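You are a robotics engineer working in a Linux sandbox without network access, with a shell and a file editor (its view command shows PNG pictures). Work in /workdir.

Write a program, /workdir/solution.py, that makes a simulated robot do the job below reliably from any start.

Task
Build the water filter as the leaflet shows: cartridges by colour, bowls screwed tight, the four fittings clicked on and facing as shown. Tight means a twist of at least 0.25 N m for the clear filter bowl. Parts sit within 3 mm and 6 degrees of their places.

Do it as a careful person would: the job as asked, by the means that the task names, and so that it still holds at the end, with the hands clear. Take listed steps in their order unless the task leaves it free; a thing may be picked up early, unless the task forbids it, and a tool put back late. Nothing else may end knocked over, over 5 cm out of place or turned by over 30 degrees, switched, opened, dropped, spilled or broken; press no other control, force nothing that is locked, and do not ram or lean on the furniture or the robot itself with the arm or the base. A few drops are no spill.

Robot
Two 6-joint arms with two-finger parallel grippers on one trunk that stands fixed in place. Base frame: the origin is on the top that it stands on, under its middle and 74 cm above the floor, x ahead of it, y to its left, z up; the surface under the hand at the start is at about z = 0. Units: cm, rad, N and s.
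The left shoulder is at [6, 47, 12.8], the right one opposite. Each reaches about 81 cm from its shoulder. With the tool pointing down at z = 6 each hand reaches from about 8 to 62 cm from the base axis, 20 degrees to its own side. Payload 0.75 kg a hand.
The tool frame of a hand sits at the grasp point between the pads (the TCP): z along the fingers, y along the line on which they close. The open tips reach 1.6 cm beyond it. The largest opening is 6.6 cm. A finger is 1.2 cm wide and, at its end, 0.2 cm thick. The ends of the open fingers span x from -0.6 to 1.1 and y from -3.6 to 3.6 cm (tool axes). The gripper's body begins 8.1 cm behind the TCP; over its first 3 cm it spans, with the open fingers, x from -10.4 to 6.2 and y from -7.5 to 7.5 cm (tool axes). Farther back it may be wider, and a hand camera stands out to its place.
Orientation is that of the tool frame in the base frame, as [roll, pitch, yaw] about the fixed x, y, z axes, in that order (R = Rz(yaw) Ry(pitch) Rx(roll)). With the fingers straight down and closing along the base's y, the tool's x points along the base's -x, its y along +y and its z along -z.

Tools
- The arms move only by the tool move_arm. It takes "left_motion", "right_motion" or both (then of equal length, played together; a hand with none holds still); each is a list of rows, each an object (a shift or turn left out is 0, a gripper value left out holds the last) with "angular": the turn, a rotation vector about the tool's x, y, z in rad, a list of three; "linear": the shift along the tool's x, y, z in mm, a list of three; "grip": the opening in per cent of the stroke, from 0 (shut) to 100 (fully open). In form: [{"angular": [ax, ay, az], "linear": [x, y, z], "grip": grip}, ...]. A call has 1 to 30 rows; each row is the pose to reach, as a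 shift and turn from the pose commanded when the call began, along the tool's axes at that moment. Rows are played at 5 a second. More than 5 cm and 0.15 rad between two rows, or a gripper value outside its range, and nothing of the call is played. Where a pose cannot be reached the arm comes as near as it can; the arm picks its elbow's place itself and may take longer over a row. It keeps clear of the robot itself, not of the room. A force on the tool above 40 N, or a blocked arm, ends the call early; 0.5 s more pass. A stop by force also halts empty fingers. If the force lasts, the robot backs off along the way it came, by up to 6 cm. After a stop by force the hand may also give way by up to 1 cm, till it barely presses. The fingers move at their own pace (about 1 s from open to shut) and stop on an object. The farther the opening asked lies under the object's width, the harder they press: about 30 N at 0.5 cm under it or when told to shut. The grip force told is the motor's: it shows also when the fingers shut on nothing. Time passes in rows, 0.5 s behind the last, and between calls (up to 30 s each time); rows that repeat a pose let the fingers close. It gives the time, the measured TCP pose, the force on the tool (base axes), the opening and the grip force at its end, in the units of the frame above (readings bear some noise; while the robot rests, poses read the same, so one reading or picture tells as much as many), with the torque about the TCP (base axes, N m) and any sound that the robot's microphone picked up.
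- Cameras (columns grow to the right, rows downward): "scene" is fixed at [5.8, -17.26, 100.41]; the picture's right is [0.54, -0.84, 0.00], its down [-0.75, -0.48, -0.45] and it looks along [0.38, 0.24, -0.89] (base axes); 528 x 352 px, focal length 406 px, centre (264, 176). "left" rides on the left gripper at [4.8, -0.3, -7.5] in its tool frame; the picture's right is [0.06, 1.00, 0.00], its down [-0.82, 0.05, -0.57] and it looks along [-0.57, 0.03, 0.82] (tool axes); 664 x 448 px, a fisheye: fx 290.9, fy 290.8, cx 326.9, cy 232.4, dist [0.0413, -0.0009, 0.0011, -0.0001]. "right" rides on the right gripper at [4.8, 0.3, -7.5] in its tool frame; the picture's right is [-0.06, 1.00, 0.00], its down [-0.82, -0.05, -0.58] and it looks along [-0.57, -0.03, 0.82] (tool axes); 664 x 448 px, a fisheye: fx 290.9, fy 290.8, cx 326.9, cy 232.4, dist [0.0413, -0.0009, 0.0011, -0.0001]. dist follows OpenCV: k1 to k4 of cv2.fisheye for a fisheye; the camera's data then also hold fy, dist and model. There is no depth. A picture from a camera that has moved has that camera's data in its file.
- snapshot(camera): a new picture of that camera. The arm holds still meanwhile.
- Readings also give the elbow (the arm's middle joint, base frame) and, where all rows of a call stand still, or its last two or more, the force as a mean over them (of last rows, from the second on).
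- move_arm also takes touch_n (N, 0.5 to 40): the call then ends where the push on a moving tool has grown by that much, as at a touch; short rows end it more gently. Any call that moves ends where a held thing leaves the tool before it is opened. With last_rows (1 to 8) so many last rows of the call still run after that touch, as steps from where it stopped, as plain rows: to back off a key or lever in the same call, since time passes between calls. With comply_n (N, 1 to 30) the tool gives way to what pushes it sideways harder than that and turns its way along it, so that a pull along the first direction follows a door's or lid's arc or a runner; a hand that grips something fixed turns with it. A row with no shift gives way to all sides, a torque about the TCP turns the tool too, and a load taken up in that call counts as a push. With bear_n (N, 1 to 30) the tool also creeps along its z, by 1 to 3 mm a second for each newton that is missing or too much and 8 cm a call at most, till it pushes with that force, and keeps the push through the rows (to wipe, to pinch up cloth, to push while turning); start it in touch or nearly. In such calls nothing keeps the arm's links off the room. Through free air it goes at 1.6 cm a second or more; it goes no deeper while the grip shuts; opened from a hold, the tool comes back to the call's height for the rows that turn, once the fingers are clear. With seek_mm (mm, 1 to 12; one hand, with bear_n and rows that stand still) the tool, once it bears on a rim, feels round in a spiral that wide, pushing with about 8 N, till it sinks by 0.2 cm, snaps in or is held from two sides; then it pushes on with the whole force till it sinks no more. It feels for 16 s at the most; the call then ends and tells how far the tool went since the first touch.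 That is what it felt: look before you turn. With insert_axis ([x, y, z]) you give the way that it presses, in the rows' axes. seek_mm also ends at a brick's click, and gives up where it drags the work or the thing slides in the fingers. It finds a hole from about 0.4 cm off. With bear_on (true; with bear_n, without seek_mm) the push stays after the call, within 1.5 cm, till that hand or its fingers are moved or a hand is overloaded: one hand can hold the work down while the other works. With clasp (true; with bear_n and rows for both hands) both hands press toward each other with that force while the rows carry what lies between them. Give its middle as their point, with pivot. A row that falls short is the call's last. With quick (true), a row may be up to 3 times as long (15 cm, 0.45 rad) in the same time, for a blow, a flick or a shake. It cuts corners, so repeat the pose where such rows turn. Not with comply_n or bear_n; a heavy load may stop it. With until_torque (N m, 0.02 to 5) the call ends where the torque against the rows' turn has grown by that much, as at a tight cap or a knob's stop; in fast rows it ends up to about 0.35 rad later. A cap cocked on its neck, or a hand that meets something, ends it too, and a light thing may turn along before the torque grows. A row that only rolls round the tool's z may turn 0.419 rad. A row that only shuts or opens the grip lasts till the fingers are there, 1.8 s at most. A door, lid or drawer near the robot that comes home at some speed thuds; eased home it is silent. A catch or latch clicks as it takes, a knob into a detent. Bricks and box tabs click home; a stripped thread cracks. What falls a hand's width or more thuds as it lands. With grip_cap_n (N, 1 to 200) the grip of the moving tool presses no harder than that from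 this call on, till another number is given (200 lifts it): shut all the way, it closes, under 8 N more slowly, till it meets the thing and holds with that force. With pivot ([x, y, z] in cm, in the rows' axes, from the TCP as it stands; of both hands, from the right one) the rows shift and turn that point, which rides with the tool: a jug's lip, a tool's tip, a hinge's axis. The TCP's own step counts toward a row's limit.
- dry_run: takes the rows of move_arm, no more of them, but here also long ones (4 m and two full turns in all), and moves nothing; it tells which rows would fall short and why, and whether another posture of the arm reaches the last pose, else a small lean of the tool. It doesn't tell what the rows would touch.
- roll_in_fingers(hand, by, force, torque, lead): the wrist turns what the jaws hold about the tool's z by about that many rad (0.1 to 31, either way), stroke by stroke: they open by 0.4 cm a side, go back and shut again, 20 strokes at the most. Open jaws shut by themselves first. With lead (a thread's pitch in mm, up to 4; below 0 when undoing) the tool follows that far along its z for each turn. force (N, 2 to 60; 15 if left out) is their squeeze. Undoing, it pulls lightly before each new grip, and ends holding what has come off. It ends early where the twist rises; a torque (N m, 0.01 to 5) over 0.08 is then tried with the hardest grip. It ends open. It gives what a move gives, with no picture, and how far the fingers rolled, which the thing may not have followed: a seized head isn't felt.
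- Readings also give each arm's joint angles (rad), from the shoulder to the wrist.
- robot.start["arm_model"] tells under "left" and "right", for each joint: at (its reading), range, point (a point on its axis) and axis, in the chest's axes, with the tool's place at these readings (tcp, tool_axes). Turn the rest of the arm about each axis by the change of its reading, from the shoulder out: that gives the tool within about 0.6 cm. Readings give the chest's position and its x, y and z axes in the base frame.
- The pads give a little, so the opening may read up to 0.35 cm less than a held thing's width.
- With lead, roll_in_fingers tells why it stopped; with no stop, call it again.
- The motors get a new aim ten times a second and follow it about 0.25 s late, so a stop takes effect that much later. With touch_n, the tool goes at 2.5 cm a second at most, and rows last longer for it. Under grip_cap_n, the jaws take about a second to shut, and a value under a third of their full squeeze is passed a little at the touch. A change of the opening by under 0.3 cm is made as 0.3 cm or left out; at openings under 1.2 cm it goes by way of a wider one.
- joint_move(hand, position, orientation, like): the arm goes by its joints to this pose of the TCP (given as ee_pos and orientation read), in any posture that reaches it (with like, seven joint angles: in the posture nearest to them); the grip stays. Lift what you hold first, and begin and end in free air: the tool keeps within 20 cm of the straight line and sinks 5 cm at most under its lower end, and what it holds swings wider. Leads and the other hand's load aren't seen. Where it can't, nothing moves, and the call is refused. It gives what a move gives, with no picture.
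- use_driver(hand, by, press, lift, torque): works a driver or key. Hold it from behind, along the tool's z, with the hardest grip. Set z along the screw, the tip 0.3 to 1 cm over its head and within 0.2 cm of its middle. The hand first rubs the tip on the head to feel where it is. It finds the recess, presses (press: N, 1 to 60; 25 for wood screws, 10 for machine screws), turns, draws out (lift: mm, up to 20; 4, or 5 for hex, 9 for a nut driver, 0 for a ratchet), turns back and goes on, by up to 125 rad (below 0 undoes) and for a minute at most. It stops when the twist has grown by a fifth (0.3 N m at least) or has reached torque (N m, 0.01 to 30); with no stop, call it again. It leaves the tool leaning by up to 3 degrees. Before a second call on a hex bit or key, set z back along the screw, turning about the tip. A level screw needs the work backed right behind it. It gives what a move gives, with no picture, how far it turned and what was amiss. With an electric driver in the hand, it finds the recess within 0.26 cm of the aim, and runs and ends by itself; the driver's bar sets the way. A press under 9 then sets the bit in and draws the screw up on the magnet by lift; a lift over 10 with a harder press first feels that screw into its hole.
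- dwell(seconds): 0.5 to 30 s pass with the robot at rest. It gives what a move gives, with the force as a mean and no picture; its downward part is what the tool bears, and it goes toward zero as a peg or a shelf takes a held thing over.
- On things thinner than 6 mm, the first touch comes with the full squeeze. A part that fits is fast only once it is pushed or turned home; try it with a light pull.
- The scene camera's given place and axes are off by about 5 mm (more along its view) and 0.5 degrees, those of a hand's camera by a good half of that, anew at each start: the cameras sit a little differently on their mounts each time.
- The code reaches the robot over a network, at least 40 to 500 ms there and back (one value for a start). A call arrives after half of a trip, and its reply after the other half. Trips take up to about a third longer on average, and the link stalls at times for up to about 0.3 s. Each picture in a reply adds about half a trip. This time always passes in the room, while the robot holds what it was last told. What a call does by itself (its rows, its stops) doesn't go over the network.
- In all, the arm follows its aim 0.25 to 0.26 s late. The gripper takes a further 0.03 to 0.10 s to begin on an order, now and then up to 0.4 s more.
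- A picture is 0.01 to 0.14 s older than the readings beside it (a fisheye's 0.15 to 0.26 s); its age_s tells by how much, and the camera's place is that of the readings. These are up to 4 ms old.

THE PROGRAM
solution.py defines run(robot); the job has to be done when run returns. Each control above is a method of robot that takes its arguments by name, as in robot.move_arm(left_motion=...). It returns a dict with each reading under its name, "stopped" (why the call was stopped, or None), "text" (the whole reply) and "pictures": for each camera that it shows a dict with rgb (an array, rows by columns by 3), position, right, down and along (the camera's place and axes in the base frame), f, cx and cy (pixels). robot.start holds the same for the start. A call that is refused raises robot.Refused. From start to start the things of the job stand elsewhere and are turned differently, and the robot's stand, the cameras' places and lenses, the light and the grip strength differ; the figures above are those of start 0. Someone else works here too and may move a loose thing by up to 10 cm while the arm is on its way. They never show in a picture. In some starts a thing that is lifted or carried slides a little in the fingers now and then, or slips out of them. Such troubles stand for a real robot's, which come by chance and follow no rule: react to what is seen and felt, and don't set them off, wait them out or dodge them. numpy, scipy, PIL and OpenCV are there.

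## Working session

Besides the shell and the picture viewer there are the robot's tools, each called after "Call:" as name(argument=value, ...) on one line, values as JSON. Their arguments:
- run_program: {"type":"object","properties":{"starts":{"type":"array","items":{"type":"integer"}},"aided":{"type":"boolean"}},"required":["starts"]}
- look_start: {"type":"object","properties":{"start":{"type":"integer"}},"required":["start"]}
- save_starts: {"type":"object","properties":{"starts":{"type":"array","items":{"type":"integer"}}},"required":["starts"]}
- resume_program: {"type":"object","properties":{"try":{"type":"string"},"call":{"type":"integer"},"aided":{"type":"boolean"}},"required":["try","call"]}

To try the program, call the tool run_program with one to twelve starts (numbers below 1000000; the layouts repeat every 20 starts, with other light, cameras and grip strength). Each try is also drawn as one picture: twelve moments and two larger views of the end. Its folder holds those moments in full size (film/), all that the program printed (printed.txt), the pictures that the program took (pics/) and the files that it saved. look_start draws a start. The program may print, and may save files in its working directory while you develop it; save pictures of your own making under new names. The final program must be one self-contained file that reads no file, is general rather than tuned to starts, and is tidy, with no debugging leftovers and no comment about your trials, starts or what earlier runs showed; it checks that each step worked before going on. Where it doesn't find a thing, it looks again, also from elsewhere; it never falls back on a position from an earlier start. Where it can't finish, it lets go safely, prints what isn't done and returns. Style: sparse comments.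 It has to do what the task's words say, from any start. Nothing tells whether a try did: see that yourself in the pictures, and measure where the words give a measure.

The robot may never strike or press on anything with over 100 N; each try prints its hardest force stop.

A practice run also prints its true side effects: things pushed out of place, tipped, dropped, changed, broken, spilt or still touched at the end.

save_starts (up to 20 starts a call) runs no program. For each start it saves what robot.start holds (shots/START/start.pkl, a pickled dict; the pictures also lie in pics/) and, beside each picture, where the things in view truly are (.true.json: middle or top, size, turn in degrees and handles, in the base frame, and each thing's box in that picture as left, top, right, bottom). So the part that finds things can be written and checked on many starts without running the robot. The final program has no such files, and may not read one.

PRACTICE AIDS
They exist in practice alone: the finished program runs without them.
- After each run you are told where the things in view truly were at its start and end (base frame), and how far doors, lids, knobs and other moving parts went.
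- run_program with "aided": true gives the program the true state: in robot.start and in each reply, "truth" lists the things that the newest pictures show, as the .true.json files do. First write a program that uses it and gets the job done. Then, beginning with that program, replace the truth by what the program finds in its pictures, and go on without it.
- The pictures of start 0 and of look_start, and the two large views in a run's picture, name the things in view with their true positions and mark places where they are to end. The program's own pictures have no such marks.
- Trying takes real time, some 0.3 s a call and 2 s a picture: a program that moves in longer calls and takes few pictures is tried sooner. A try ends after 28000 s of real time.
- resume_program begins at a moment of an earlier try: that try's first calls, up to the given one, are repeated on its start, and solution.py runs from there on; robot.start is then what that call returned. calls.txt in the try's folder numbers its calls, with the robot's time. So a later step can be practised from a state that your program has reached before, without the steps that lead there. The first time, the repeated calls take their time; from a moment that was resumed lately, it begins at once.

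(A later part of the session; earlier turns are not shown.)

Call:
run_program(starts=[68,69,70,71,72,73,74,75,76,77], aided=false)

```text
start 68: the program ran to its end; ended at 1430 s after 742 calls; force stops 0; side effects: none; picture: runs/054_start68/film.png
truly, at the start (base frame, cm): water filter base middle [35.0, -4.5, 3.3], turned -88.0 degrees; red seal ring middle [21.1, 28.6, 2.0], turned -88.0 degrees; yellow filter cartridge middle [37.8, 21.6, 4.9], turned -88.0 degrees; blue end plug middle [29.6, 28.9, 2.3], turned -88.0 degrees; red seal ring middle [21.3, 21.1, 2.0], turned -88.0 degrees; black filter cartridge middle [37.6, 29.1, 4.9], turned -88.0 degrees; blue end plug middle [29.8, 21.4, 2.3], turned -88.0 degrees; red seal ring middle [21.5, 13.6, 2.0], turned -88.0 degrees; green filter cartridge middle [38.0, 14.1, 4.9], turned -88.0 degrees; blue end plug middle [30.0, 13.9, 2.3], turned -88.0 degrees; clear filter bowl middle [38.6, -24.4, 5.8], turned -88.0 degrees; clear filter bowl middle [38.8, -34.4, 5.8], turned -88.0 degrees; clear filter bowl middle [29.9, -38.2, 5.8], turned -88.0 degrees; grey inlet elbow middle [21.8, 3.9, 2.6], turned -88.0 degrees; filter gauge middle [22.1, -5.9, 3.7], turned -88.0 degrees; red filter lever middle [22.4, -14.4, 2.5], turned -88.0 degrees
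truly, at the end (base frame, cm): water filter base middle [35.0, -4.6, 3.3], turned -89.0 degrees; red seal ring middle [37.1, 4.0, 3.8], turned -92.0 degrees; yellow filter cartridge middle [37.2, 4.1, 7.5], turned -96.0 degrees; blue end plug middle [37.2, 4.1, 11.6], turned -109.0 degrees; black filter cartridge middle [37.4, -4.5, 7.5], turned -139.0 degrees; blue end plug middle [37.4, -4.5, 11.6], turned -128.0 degrees; red seal ring middle [37.6, -13.1, 3.8], turned -153.0 degrees; green filter cartridge middle [37.6, -13.1, 7.5], turned -149.0 degrees; blue end plug middle [37.5, -13.1, 11.6], turned -137.0 degrees; clear filter bowl middle [37.2, 4.1, 8.8], turned 156.0 degrees; clear filter bowl middle [37.4, -4.5, 8.8], turned 109.0 degrees; clear filter bowl middle [37.6, -13.1, 8.8], turned 124.0 degrees; grey inlet elbow middle [30.3, 7.7, 5.2], turned -88.0 degrees; filter gauge middle [30.5, -0.4, 6.3], turned -89.0 degrees; red filter lever middle [29.5, -9.0, 5.1], turned -89.0 degrees; filter spout middle [28.4, -16.4, 9.2], turned -87.0 degrees

start 69: the program ran to its end; ended at 1532 s after 772 calls; force stops 0; side effects: none; picture: runs/054_start69/film.png
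truly, at the start (base frame, cm): water filter base middle [31.4, 0.5, 3.3], turned -89.0 degrees; red seal ring middle [18.1, 33.8, 2.0], turned -89.0 degrees; yellow filter cartridge middle [34.6, 26.5, 4.9], turned -89.0 degrees; blue end plug middle [26.6, 33.9, 2.3], turned -89.0 degrees; red seal ring middle [18.1, 26.3, 2.0], turned -89.0 degrees; black filter cartridge middle [34.6, 34.0, 4.9], turned -89.0 degrees; blue end plug middle [26.6, 26.4, 2.3], turned -89.0 degrees; red seal ring middle [18.2, 18.8, 2.0], turned -89.0 degrees; green filter cartridge middle [34.7, 19.0, 4.9], turned -89.0 degrees; blue end plug middle [26.7, 18.9, 2.3], turned -89.0 degrees; clear filter bowl middle [34.6, -19.5, 5.8], turned -89.0 degrees; clear filter bowl middle [34.8, -29.5, 5.8], turned -89.0 degrees; clear filter bowl middle [25.8, -33.1, 5.8], turned -89.0 degrees; grey inlet elbow middle [18.3, 9.1, 2.6], turned -89.0 degrees; filter gauge middle [18.4, -0.7, 3.7], turned -89.0 degrees; red filter lever middle [18.6, -9.2, 2.5], turned -89.0 degrees
truly, at the end (base frame, cm): water filter base middle [31.4, 0.5, 3.3], turned -89.0 degrees; red seal ring middle [33.7, 9.1, 3.8], turned 69.0 degrees; yellow filter cartridge middle [33.7, 9.1, 7.5], turned -91.0 degrees; blue end plug middle [33.6, 9.1, 11.7], turned -89.0 degrees; black filter cartridge middle [33.7, 0.5, 7.5], turned -109.0 degrees; blue end plug middle [33.8, 0.5, 11.6], turned -130.0 degrees; red seal ring middle [33.9, -8.1, 3.8], turned -120.0 degrees; green filter cartridge middle [33.8, -8.1, 7.5], turned -140.0 degrees; blue end plug middle [33.8, -8.1, 11.6], turned -140.0 degrees; clear filter bowl middle [33.7, 9.1, 8.8], turned 103.0 degrees; clear filter bowl middle [33.8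, 0.5, 8.8], turned 101.0 degrees; clear filter bowl middle [33.9, -8.1, 8.8], turned 123.0 degrees; grey inlet elbow middle [26.9, 12.8, 5.2], turned -92.0 degrees; filter gauge middle [26.9, 4.7, 6.3], turned -89.0 degrees; red filter lever middle [25.8, -3.9, 5.1], turned -89.0 degrees; filter spout middle [24.7, -11.3, 9.2], turned -87.0 degrees
Trying again: the bowl is not where it was.

start 70: the program ran to its end; ended at 1610 s after 893 calls; force stops 0; side effects: none; picture: runs/054_start70/film.png
truly, at the start (base frame, cm): water filter base middle [39.5, 1.4, 3.3], turned -91.0 degrees; red seal ring middle [27.2, 35.2, 2.0], turned -91.0 degrees; yellow filter cartridge middle [43.6, 27.3, 4.9], turned -91.0 degrees; blue end plug middle [35.7, 35.0, 2.3], turned -91.0 degrees; red seal ring middle [27.1, 27.7, 2.0], turned -91.0 degrees; black filter cartridge middle [43.7, 34.8, 4.9], turned -91.0 degrees; blue end plug middle [35.6, 27.5, 2.3], turned -91.0 degrees; red seal ring middle [26.9, 20.2, 2.0], turned -91.0 degrees; green filter cartridge middle [43.4, 19.8, 4.9], turned -91.0 degrees; blue end plug middle [35.4, 20.0, 2.3], turned -91.0 degrees; clear filter bowl middle [42.1, -18.6, 5.8], turned -91.0 degrees; clear filter bowl middle [41.9, -28.6, 5.8], turned -91.0 degrees; clear filter bowl middle [32.8, -31.9, 5.8], turned -91.0 degrees; grey inlet elbow middle [26.7, 10.5, 2.6], turned -91.0 degrees; filter gauge middle [26.5, 0.7, 3.7], turned -91.0 degrees; red filter lever middle [26.4, -7.8, 2.5], turned -91.0 degrees
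truly, at the end (base frame, cm): water filter base middle [39.6, 1.4, 3.3], turned -91.0 degrees; red seal ring middle [42.2, 9.9, 3.8], turned -94.0 degrees; yellow filter cartridge middle [42.2, 10.0, 7.5], turned -91.0 degrees; blue end plug middle [42.2, 10.0, 11.6], turned -91.0 degrees; black filter cartridge middle [42.0, 1.5, 7.5], turned -121.0 degrees; blue end plug middle [42.1, 1.5, 11.6], turned -121.0 degrees; red seal ring middle [41.8, -7.2, 3.8], turned -121.0 degrees; green filter cartridge middle [41.9, -7.2, 7.5], turned -147.0 degrees; blue end plug middle [41.9, -7.1, 11.6], turned -131.0 degrees; clear filter bowl middle [42.2, 10.0, 8.8], turned 104.0 degrees; clear filter bowl middle [42.0, 1.4, 8.8], turned 83.0 degrees; clear filter bowl middle [41.9, -7.2, 8.8], turned 90.0 degrees; grey inlet elbow middle [35.4, 13.9, 5.2], turned -92.0 degrees; filter gauge middle [35.3, 5.8, 6.3], turned -90.0 degrees; red filter lever middle [34.0, -2.8, 5.1], turned -89.0 degrees; filter spout middle [32.6, -10.0, 9.2], turned -91.0 degrees

start 71: the program ran to its end; ended at 1512 s after 801 calls; force stops 0; side effects: none; picture: runs/054_start71/film.png
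truly, at the start (base frame, cm): water filter base middle [39.4, -2.5, 3.3], turned -88.0 degrees; red seal ring middle [25.5, 30.6, 2.0], turned -88.0 degrees; yellow filter cartridge middle [42.2, 23.6, 4.9], turned -88.0 degrees; blue end plug middle [34.0, 30.9, 2.3], turned -88.0 degrees; red seal ring middle [25.7, 23.1, 2.0], turned -88.0 degrees; black filter cartridge middle [42.0, 31.1, 4.9], turned -88.0 degrees; blue end plug middle [34.2, 23.4, 2.3], turned -88.0 degrees; red seal ring middle [25.9, 15.6, 2.0], turned -88.0 degrees; green filter cartridge middle [42.4, 16.1, 4.9], turned -88.0 degrees; blue end plug middle [34.4, 15.9, 2.3], turned -88.0 degrees; clear filter bowl middle [43.0, -22.4, 5.8], turned -88.0 degrees; clear filter bowl middle [43.2, -32.4, 5.8], turned -88.0 degrees; clear filter bowl middle [34.3, -36.2, 5.8], turned -88.0 degrees; grey inlet elbow middle [26.2, 5.9, 2.6], turned -88.0 degrees; filter gauge middle [26.4, -3.9, 3.7], turned -88.0 degrees; red filter lever middle [26.8, -12.4, 2.5], turned -88.0 degrees
truly, at the end (base frame, cm): water filter base middle [39.4, -2.4, 3.3], turned -88.0 degrees; red seal ring middle [41.4, 6.2, 3.8], turned -91.0 degrees; yellow filter cartridge middle [41.5, 6.2, 7.5], turned -108.0 degrees; blue end plug middle [41.5, 6.2, 11.6], turned -98.0 degrees; black filter cartridge middle [41.7, -2.3, 7.5], turned -119.0 degrees; blue end plug middle [41.8, -2.3, 11.6], turned -127.0 degrees; red seal ring middle [42.0, -11.0, 3.8], turned -152.0 degrees; green filter cartridge middle [42.0, -10.9, 7.5], turned -149.0 degrees; blue end plug middle [42.0, -10.9, 11.6], turned -148.0 degrees; clear filter bowl middle [41.5, 6.2, 8.8], turned 44.0 degrees; clear filter bowl middle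 [41.8, -2.4, 8.8], turned 100.0 degrees; clear filter bowl middle [42.0, -11.0, 8.8], turned 117.0 degrees; grey inlet elbow middle [34.6, 9.8, 5.2], turned -89.0 degrees; filter gauge middle [34.8, 1.7, 6.3], turned -89.0 degrees; red filter lever middle [33.9, -6.9, 5.1], turned -88.0 degrees; filter spout middle [32.9, -14.2, 9.2], turned -89.0 degrees
truly, parts that move: waffle iron lid turns from 0 (shut) to 100 (open) degrees: -0 at the start, -0 to -0 on the way, -0 at the end

start 72: the program ran to its end; ended at 1598 s after 792 calls; force stops 0; side effects: none; picture: runs/054_start72/film.png
truly, at the start (base frame, cm): water filter base middle [35.9, -3.9, 3.3], turned -88.0 degrees; red seal ring middle [22.0, 29.3, 2.0], turned -88.0 degrees; yellow filter cartridge middle [38.7, 22.2, 4.9], turned -88.0 degrees; blue end plug middle [30.5, 29.5, 2.3], turned -88.0 degrees; red seal ring middle [22.2, 21.8, 2.0], turned -88.0 degrees; black filter cartridge middle [38.5, 29.7, 4.9], turned -88.0 degrees; blue end plug middle [30.7, 22.0, 2.3], turned -88.0 degrees; red seal ring middle [22.4, 14.3, 2.0], turned -88.0 degrees; green filter cartridge middle [38.9, 14.7, 4.9], turned -88.0 degrees; blue end plug middle [30.9, 14.5, 2.3], turned -88.0 degrees; clear filter bowl middle [39.4, -23.8, 5.8], turned -88.0 degrees; clear filter bowl middle [39.7, -33.8, 5.8], turned -88.0 degrees; clear filter bowl middle [30.7, -37.5, 5.8], turned -88.0 degrees; grey inlet elbow middle [22.6, 4.6, 2.6], turned -88.0 degrees; filter gauge middle [22.9, -5.2, 3.7], turned -88.0 degrees; red filter lever middle [23.2, -13.7, 2.5], turned -88.0 degrees
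truly, at the end (base frame, cm): water filter base middle [35.8, -3.9, 3.3], turned -89.0 degrees; red seal ring middle [38.0, 4.8, 3.8], turned -91.0 degrees; yellow filter cartridge middle [37.9, 4.8, 7.5], turned -96.0 degrees; blue end plug middle [37.9, 4.8, 11.6], turned -98.0 degrees; black filter cartridge middle [38.1, -3.8, 7.5], turned -131.0 degrees; blue end plug middle [38.1, -3.7, 11.6], turned -129.0 degrees; red seal ring middle [38.3, -12.4, 3.8], turned -142.0 degrees; green filter cartridge middle [38.4, -12.4, 7.5], turned -143.0 degrees; blue end plug middle [38.3, -12.3, 11.6], turned -139.0 degrees; clear filter bowl middle [37.9, 4.8, 8.8], turned 54.0 degrees; clear filter bowl middle [38.2, -3.8, 8.8], turned 126.0 degrees; clear filter bowl middle [38.4, -12.4, 8.8], turned 125.0 degrees; grey inlet elbow middle [31.0, 8.4, 5.2], turned -88.0 degrees; filter gauge middle [31.2, 0.3, 6.3], turned -89.0 degrees; red filter lever middle [30.3, -8.3, 5.1], turned -88.0 degrees; filter spout middle [29.2, -15.6, 9.2], turned -90.0 degrees

start 73: the program ran to its end; ended at 1518 s after 806 calls; force stops 0; side effects: none; picture: runs/054_start73/film.png
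truly, at the start (base frame, cm): water filter base middle [31.6, 1.0, 3.3], turned -90.0 degrees; red seal ring middle [18.5, 34.5, 2.0], turned -90.0 degrees; yellow filter cartridge middle [35.0, 27.0, 4.9], turned -90.0 degrees; blue end plug middle [27.0, 34.5, 2.3], turned -90.0 degrees; red seal ring middle [18.5, 27.0, 2.0], turned -90.0 degrees; black filter cartridge middle [35.0, 34.5, 4.9], turned -90.0 degrees; blue end plug middle [27.0, 27.0, 2.3], turned -90.0 degrees; red seal ring middle [18.6, 19.5, 2.0], turned -90.0 degrees; green filter cartridge middle [35.1, 19.5, 4.9], turned -90.0 degrees; blue end plug middle [27.1, 19.5, 2.3], turned -90.0 degrees; clear filter bowl middle [34.6, -19.0, 5.8], turned -90.0 degrees; clear filter bowl middle [34.6, -29.0, 5.8], turned -90.0 degrees; clear filter bowl middle [25.6, -32.5, 5.8], turned -90.0 degrees; grey inlet elbow middle [18.6, 9.8, 2.6], turned -90.0 degrees; filter gauge middle [18.6, 0.0, 3.7], turned -90.0 degrees; red filter lever middle [18.7, -8.5, 2.5], turned -90.0 degrees
truly, at the end (base frame, cm): water filter base middle [31.5, 1.1, 3.3], turned -90.0 degrees; red seal ring middle [33.8, 9.8, 3.8], turned -41.0 degrees; yellow filter cartridge middle [33.9, 9.8, 7.5], turned -89.0 degrees; blue end plug middle [33.9, 9.8, 11.6], turned -108.0 degrees; black filter cartridge middle [33.9, 1.2, 7.5], turned -118.0 degrees; blue end plug middle [33.9, 1.1, 11.6], turned -109.0 degrees; red seal ring middle [33.9, -7.5, 3.8], turned -126.0 degrees; green filter cartridge middle [33.9, -7.4, 7.5], turned -142.0 degrees; blue end plug middle [34.0, -7.4, 11.6], turned -140.0 degrees; clear filter bowl middle [33.8, 9.7, 8.8], turned 103.0 degrees; clear filter bowl middle [33.9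, 1.1, 8.8], turned 100.0 degrees; clear filter bowl middle [34.0, -7.5, 8.8], turned 124.0 degrees; grey inlet elbow middle [27.0, 13.5, 5.2], turned -89.0 degrees; filter gauge middle [27.1, 5.4, 6.3], turned -89.0 degrees; red filter lever middle [25.9, -3.2, 5.1], turned -88.0 degrees; filter spout middle [24.7, -10.7, 9.2], turned -87.0 degrees

start 74: the program ran to its end; ended at 1554 s after 825 calls; force stops 0; side effects: none; picture: runs/054_start74/film.png
truly, at the start (base frame, cm): water filter base middle [39.2, -2.4, 3.3], turned -93.0 degrees; red seal ring middle [28.0, 31.8, 2.0], turned -93.0 degrees; yellow filter cartridge middle [44.1, 23.4, 4.9], turned -93.0 degrees; blue end plug middle [36.5, 31.3, 2.3], turned -93.0 degrees; red seal ring middle [27.6, 24.3, 2.0], turned -93.0 degrees; black filter cartridge middle [44.5, 30.9, 4.9], turned -93.0 degrees; blue end plug middle [36.1, 23.8, 2.3], turned -93.0 degrees; red seal ring middle [27.2, 16.8, 2.0], turned -93.0 degrees; green filter cartridge middle [43.7, 15.9, 4.9], turned -93.0 degrees; blue end plug middle [35.7, 16.3, 2.3], turned -93.0 degrees; clear filter bowl middle [41.1, -22.5, 5.8], turned -93.0 degrees; clear filter bowl middle [40.6, -32.5, 5.8], turned -93.0 degrees; clear filter bowl middle [31.4, -35.5, 5.8], turned -93.0 degrees; grey inlet elbow middle [26.7, 7.1, 2.6], turned -93.0 degrees; filter gauge middle [26.2, -2.7, 3.7], turned -93.0 degrees; red filter lever middle [25.8, -11.2, 2.5], turned -93.0 degrees
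truly, at the end (base frame, cm): water filter base middle [39.2, -2.4, 3.3], turned -93.0 degrees; red seal ring middle [42.1, 6.1, 3.8], turned -96.0 degrees; yellow filter cartridge middle [42.0, 6.1, 7.5], turned -99.0 degrees; blue end plug middle [42.0, 6.1, 11.6], turned -92.0 degrees; black filter cartridge middle [41.6, -2.5, 7.5], turned -135.0 degrees; red seal ring middle [41.1, -11.1, 3.8], turned -157.0 degrees; green filter cartridge middle [41.1, -11.1, 7.5], turned -149.0 degrees; blue end plug middle [41.1, -11.0, 11.6], turned -142.0 degrees; clear filter bowl middle [42.0, 6.1, 8.8], turned 76.0 degrees; clear filter bowl middle [41.6, -2.5, 8.8], turned 108.0 degrees; clear filter bowl middle [41.1, -11.1, 8.8], turned 98.0 degrees; grey inlet elbow middle [35.4, 10.2, 5.2], turned -93.0 degrees; filter gauge middle [35.0, 2.1, 6.3], turned -93.0 degrees; red filter lever middle [33.3, -6.5, 5.1], turned -91.0 degrees; filter spout middle [31.7, -13.8, 9.2], turned -90.0 degrees; pale parts board middle [34.7, -2.2, 1.1], turned -93.0 degrees
truly, parts that move: waffle iron lid turns from 0 (shut) to 100 (open) degrees: -0 at the start, -0 to -0 on the way, -0 at the end

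start 75: the program ran to its end; ended at 1665 s after 768 calls; force stops 0; side effects: none; picture: runs/054_start75/film.png
truly, at the start (base frame, cm): water filter base middle [35.2, -3.8, 3.3], turned -87.0 degrees; red seal ring middle [20.7, 29.1, 2.0], turned -87.0 degrees; yellow filter cartridge middle [37.5, 22.3, 4.9], turned -87.0 degrees; blue end plug middle [29.2, 29.4, 2.3], turned -87.0 degrees; red seal ring middle [21.0, 21.6, 2.0], turned -87.0 degrees; black filter cartridge middle [37.2, 29.8, 4.9], turned -87.0 degrees; blue end plug middle [29.5, 22.0, 2.3], turned -87.0 degrees; red seal ring middle [21.4, 14.1, 2.0], turned -87.0 degrees; green filter cartridge middle [37.8, 14.8, 4.9], turned -87.0 degrees; blue end plug middle [29.8, 14.5, 2.3], turned -87.0 degrees; clear filter bowl middle [39.1, -23.7, 5.8], turned -87.0 degrees; clear filter bowl middle [39.5, -33.7, 5.8], turned -87.0 degrees; clear filter bowl middle [30.7, -37.6, 5.8], turned -87.0 degrees; grey inlet elbow middle [21.8, 4.4, 2.6], turned -87.0 degrees; filter gauge middle [22.2, -5.4, 3.7], turned -87.0 degrees; red filter lever middle [22.7, -13.9, 2.5], turned -87.0 degrees
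truly, at the end (base frame, cm): water filter base middle [35.1, -3.8, 3.3], turned -87.0 degrees; red seal ring middle [37.2, 4.9, 3.8], turned -98.0 degrees; yellow filter cartridge middle [37.1, 4.9, 7.5], turned -97.0 degrees; blue end plug middle [37.2, 4.9, 11.6], turned -108.0 degrees; black filter cartridge middle [37.5, -3.7, 7.5], turned -126.0 degrees; blue end plug middle [37.6, -3.7, 11.6], turned -138.0 degrees; red seal ring middle [38.0, -12.3, 3.8], turned -139.0 degrees; green filter cartridge middle [37.9, -12.3, 7.5], turned -137.0 degrees; blue end plug middle [37.9, -12.2, 11.6], turned -137.0 degrees; clear filter bowl middle [37.2, 4.9, 8.8], turned 141.0 degrees; clear filter bowl middle [37.5, -3.7, 8.8], turned 114.0 degrees; clear filter bowl middle [37.9, -12.3, 8.8], turned 126.0 degrees; grey inlet elbow middle [30.2, 8.4, 5.2], turned -86.0 degrees; filter gauge middle [30.6, 0.3, 6.3], turned -88.0 degrees; red filter lever middle [29.7, -8.4, 5.1], turned -87.0 degrees; filter spout middle [28.8, -15.7, 9.2], turned -88.0 degrees

start 76: the program ran to its end; ended at 1411 s after 752 calls; force stops 0; side effects: none; picture: runs/054_start76/film.png
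truly, at the start (base frame, cm): water filter base middle [33.8, -3.0, 3.3], turned -90.0 degrees; red seal ring middle [20.6, 30.5, 2.0], turned -90.0 degrees; yellow filter cartridge middle [37.1, 23.1, 4.9], turned -90.0 degrees; blue end plug middle [29.1, 30.5, 2.3], turned -90.0 degrees; red seal ring middle [20.6, 23.0, 2.0], turned -90.0 degrees; black filter cartridge middle [37.1, 30.6, 4.9], turned -90.0 degrees; blue end plug middle [29.1, 23.0, 2.3], turned -90.0 degrees; red seal ring middle [20.7, 15.5, 2.0], turned -90.0 degrees; green filter cartridge middle [37.2, 15.6, 4.9], turned -90.0 degrees; blue end plug middle [29.2, 15.5, 2.3], turned -90.0 degrees; clear filter bowl middle [36.8, -23.0, 5.8], turned -90.0 degrees; clear filter bowl middle [36.9, -33.0, 5.8], turned -90.0 degrees; clear filter bowl middle [27.9, -36.5, 5.8], turned -90.0 degrees; grey inlet elbow middle [20.7, 5.8, 2.6], turned -90.0 degrees; filter gauge middle [20.8, -4.0, 3.7], turned -90.0 degrees; red filter lever middle [20.9, -12.5, 2.5], turned -90.0 degrees
truly, at the end (base frame, cm): water filter base middle [33.7, -3.0, 3.3], turned -90.0 degrees; red seal ring middle [36.0, 5.6, 3.8], turned -93.0 degrees; yellow filter cartridge middle [36.0, 5.6, 7.5], turned -89.0 degrees; blue end plug middle [35.9, 5.6, 11.6], turned -100.0 degrees; black filter cartridge middle [36.0, -3.0, 7.5], turned -131.0 degrees; blue end plug middle [36.0, -3.0, 11.6], turned -119.0 degrees; red seal ring middle [36.2, -11.5, 3.8], turned -133.0 degrees; green filter cartridge middle [36.1, -11.5, 7.5], turned -150.0 degrees; blue end plug middle [36.1, -11.5, 11.6], turned -149.0 degrees; clear filter bowl middle [36.0, 5.6, 8.8], turned 139.0 degrees; clear filter bowl middle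 [36.1, -3.0, 8.8], turned 125.0 degrees; clear filter bowl middle [36.1, -11.6, 8.8], turned 125.0 degrees; grey inlet elbow middle [29.2, 9.4, 5.2], turned -91.0 degrees; filter gauge middle [29.2, 1.3, 6.3], turned -89.0 degrees; red filter lever middle [28.1, -7.4, 5.1], turned -89.0 degrees; filter spout middle [26.9, -14.5, 9.2], turned -94.0 degrees
Trying again: the bowl is not where it was.

start 77: the program ran to its end; ended at 1533 s after 808 calls; force stops 0; side effects: none; picture: runs/054_start77/film.png
truly, at the start (base frame, cm): water filter base middle [34.5, -5.0, 3.3], turned -88.0 degrees; red seal ring middle [20.4, 28.1, 2.0], turned -88.0 degrees; yellow filter cartridge middle [37.2, 21.1, 4.9], turned -88.0 degrees; blue end plug middle [28.9, 28.3, 2.3], turned -88.0 degrees; red seal ring middle [20.7, 20.6, 2.0], turned -88.0 degrees; black filter cartridge middle [36.9, 28.6, 4.9], turned -88.0 degrees; blue end plug middle [29.2, 20.8, 2.3], turned -88.0 degrees; red seal ring middle [20.9, 13.1, 2.0], turned -88.0 degrees; green filter cartridge middle [37.4, 13.6, 4.9], turned -88.0 degrees; blue end plug middle [29.4, 13.3, 2.3], turned -88.0 degrees; clear filter bowl middle [38.1, -24.9, 5.8], turned -88.0 degrees; clear filter bowl middle [38.4, -34.9, 5.8], turned -88.0 degrees; clear filter bowl middle [29.5, -38.7, 5.8], turned -88.0 degrees; grey inlet elbow middle [21.2, 3.4, 2.6], turned -88.0 degrees; filter gauge middle [21.5, -6.4, 3.7], turned -88.0 degrees; red filter lever middle [21.9, -14.9, 2.5], turned -88.0 degrees
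truly, at the end (base frame, cm): water filter base middle [34.4, -5.0, 3.3], turned -88.0 degrees; red seal ring middle [36.5, 3.7, 3.8], turned -95.0 degrees; yellow filter cartridge middle [36.6, 3.7, 7.5], turned -99.0 degrees; blue end plug middle [36.6, 3.8, 11.6], turned -109.0 degrees; black filter cartridge middle [36.8, -4.9, 7.5], turned -130.0 degrees; blue end plug middle [36.8, -4.9, 11.6], turned -138.0 degrees; red seal ring middle [37.1, -13.6, 3.8], turned -153.0 degrees; green filter cartridge middle [37.1, -13.5, 7.5], turned -149.0 degrees; blue end plug middle [37.1, -13.5, 11.7], turned -137.0 degrees; clear filter bowl middle [36.6, 3.7, 8.8], turned 141.0 degrees; clear filter bowl middle [36.8, -4.9, 8.8], turned 110.0 degrees; clear filter bowl middle [37.1, -13.5, 8.8], turned 127.0 degrees; grey inlet elbow middle [29.7, 7.3, 5.2], turned -88.0 degrees; filter gauge middle [29.9, -0.8, 6.3], turned -88.0 degrees; red filter lever middle [29.0, -9.5, 5.1], turned -87.0 degrees; filter spout middle [28.0, -16.8, 9.2], turned -87.0 degrees
```

```bash
cd /workdir; cmp solution.py v/solution_053.py && echo same; cat /tmp/mid.py; for s in 68 69 70 71 72 73 74 75 76 77; do echo "$s: $(cat runs/054_start$s/printed.txt | tr '\n' ' ')"; done
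```

```text
same
import glob, json, numpy as np, cv2, sys
sys.path.insert(0,'/workdir')
import solution as S
MID={44:(42.3,0.1),45:(38.2,-3.4),46:(42.1,-0.5),47:(37.1,-3.4),48:(37.4,-4.6),49:(33.7,0.7),50:(41.9,1.4),51:(41.8,-2.4),52:(38.3,-3.8),53:(33.9,1.0),54:(41.5,-2.4),55:(37.6,-3.7)}
tiles=[]
for s,(x,y) in MID.items():
    best=None
    for f in sorted(glob.glob(f'runs/050_start{s}/pics/*.png'))[45:130]:
        if 'scene' in f: continue
        d=json.load(open(f[:-4]+'.json')); im=cv2.imread(f); d['rgb']=im[...,::-1]
        v=S.View(d); c=S.carry(S.inv(v.read),(x,y,3.8)); uv=v.pixel(c)
        if not v.inside(uv,60) or S.norm(c)>26: continue
        r=int(5.2*291/S.norm(c)); u,w=uv.astype(int)
        pad=cv2.copyMakeBorder(im,200,200,200,200,cv2.BORDER_CONSTANT); crop=cv2.resize(pad[w+200-r:w+200+r,u+200-r:u+200+r],(330,330),interpolation=cv2.INTER_CUBIC)
        l=np.log(crop.astype(float)+12); red=((l[...,2]-l[...,:2].max(2))>0.6)[40:-40,40:-40].mean()
        if best is None or red>best[0]: best=red,crop,f
    t=best[1].copy(); cv2.putText(t,f"{s} {best[2].split('/')[-1][:-4]}",(4,18),0,0.6,(0,255,255),2); tiles.append(t)
cv2.imwrite('v/a.png',np.vstack([np.hstack(tiles[k:k+4]) for k in (0,4,8)]))
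68: 
69: Trying again: the bowl is not where it was. 
70: 
71: 
72: 
73: 
74: 
75: 
76: Trying again: the bowl is not where it was. 
77: 
```

View /workdir/runs/054_start74/film.png

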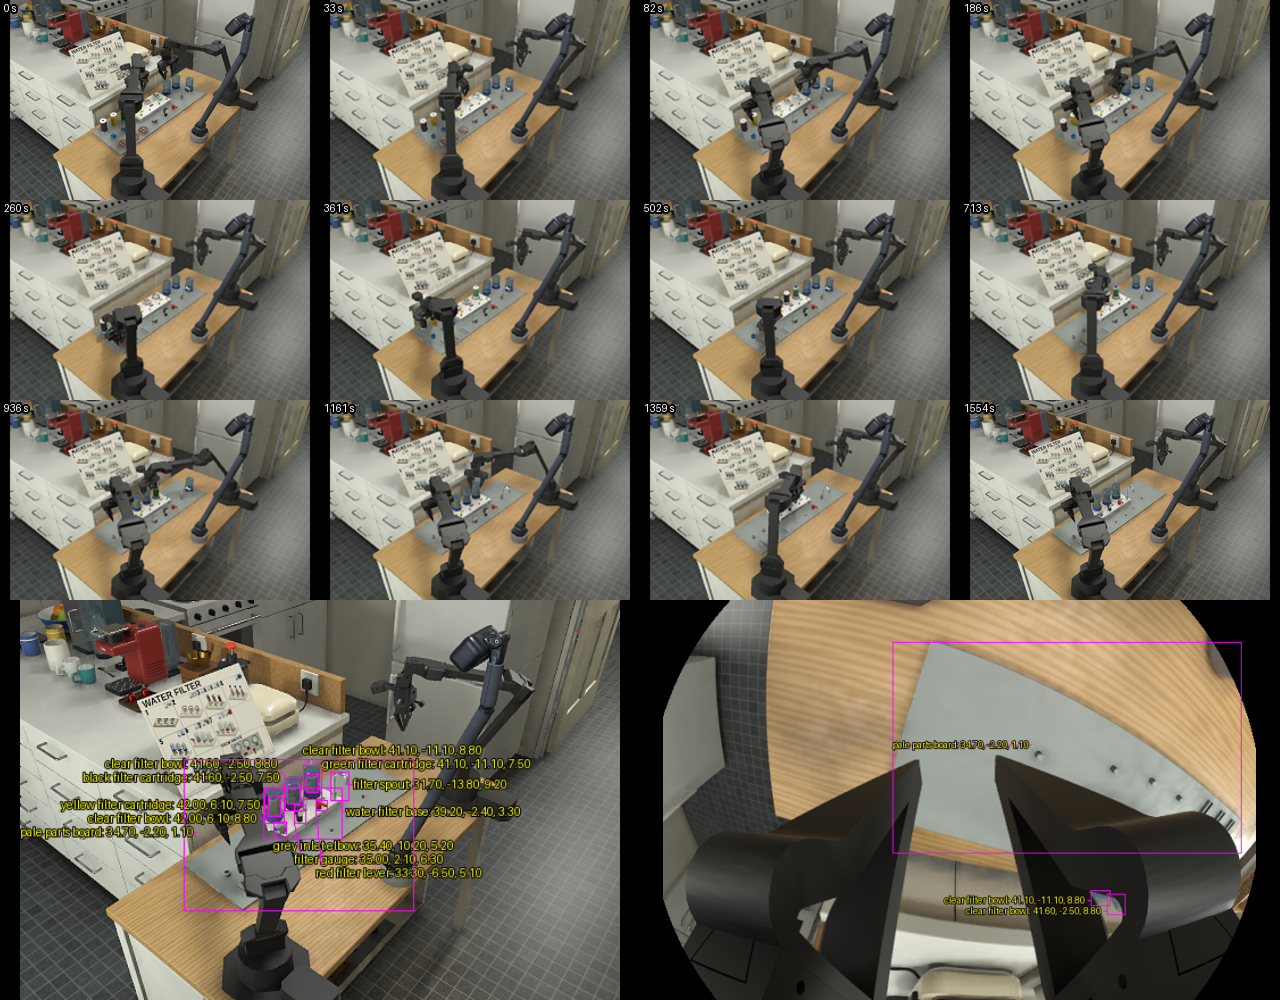

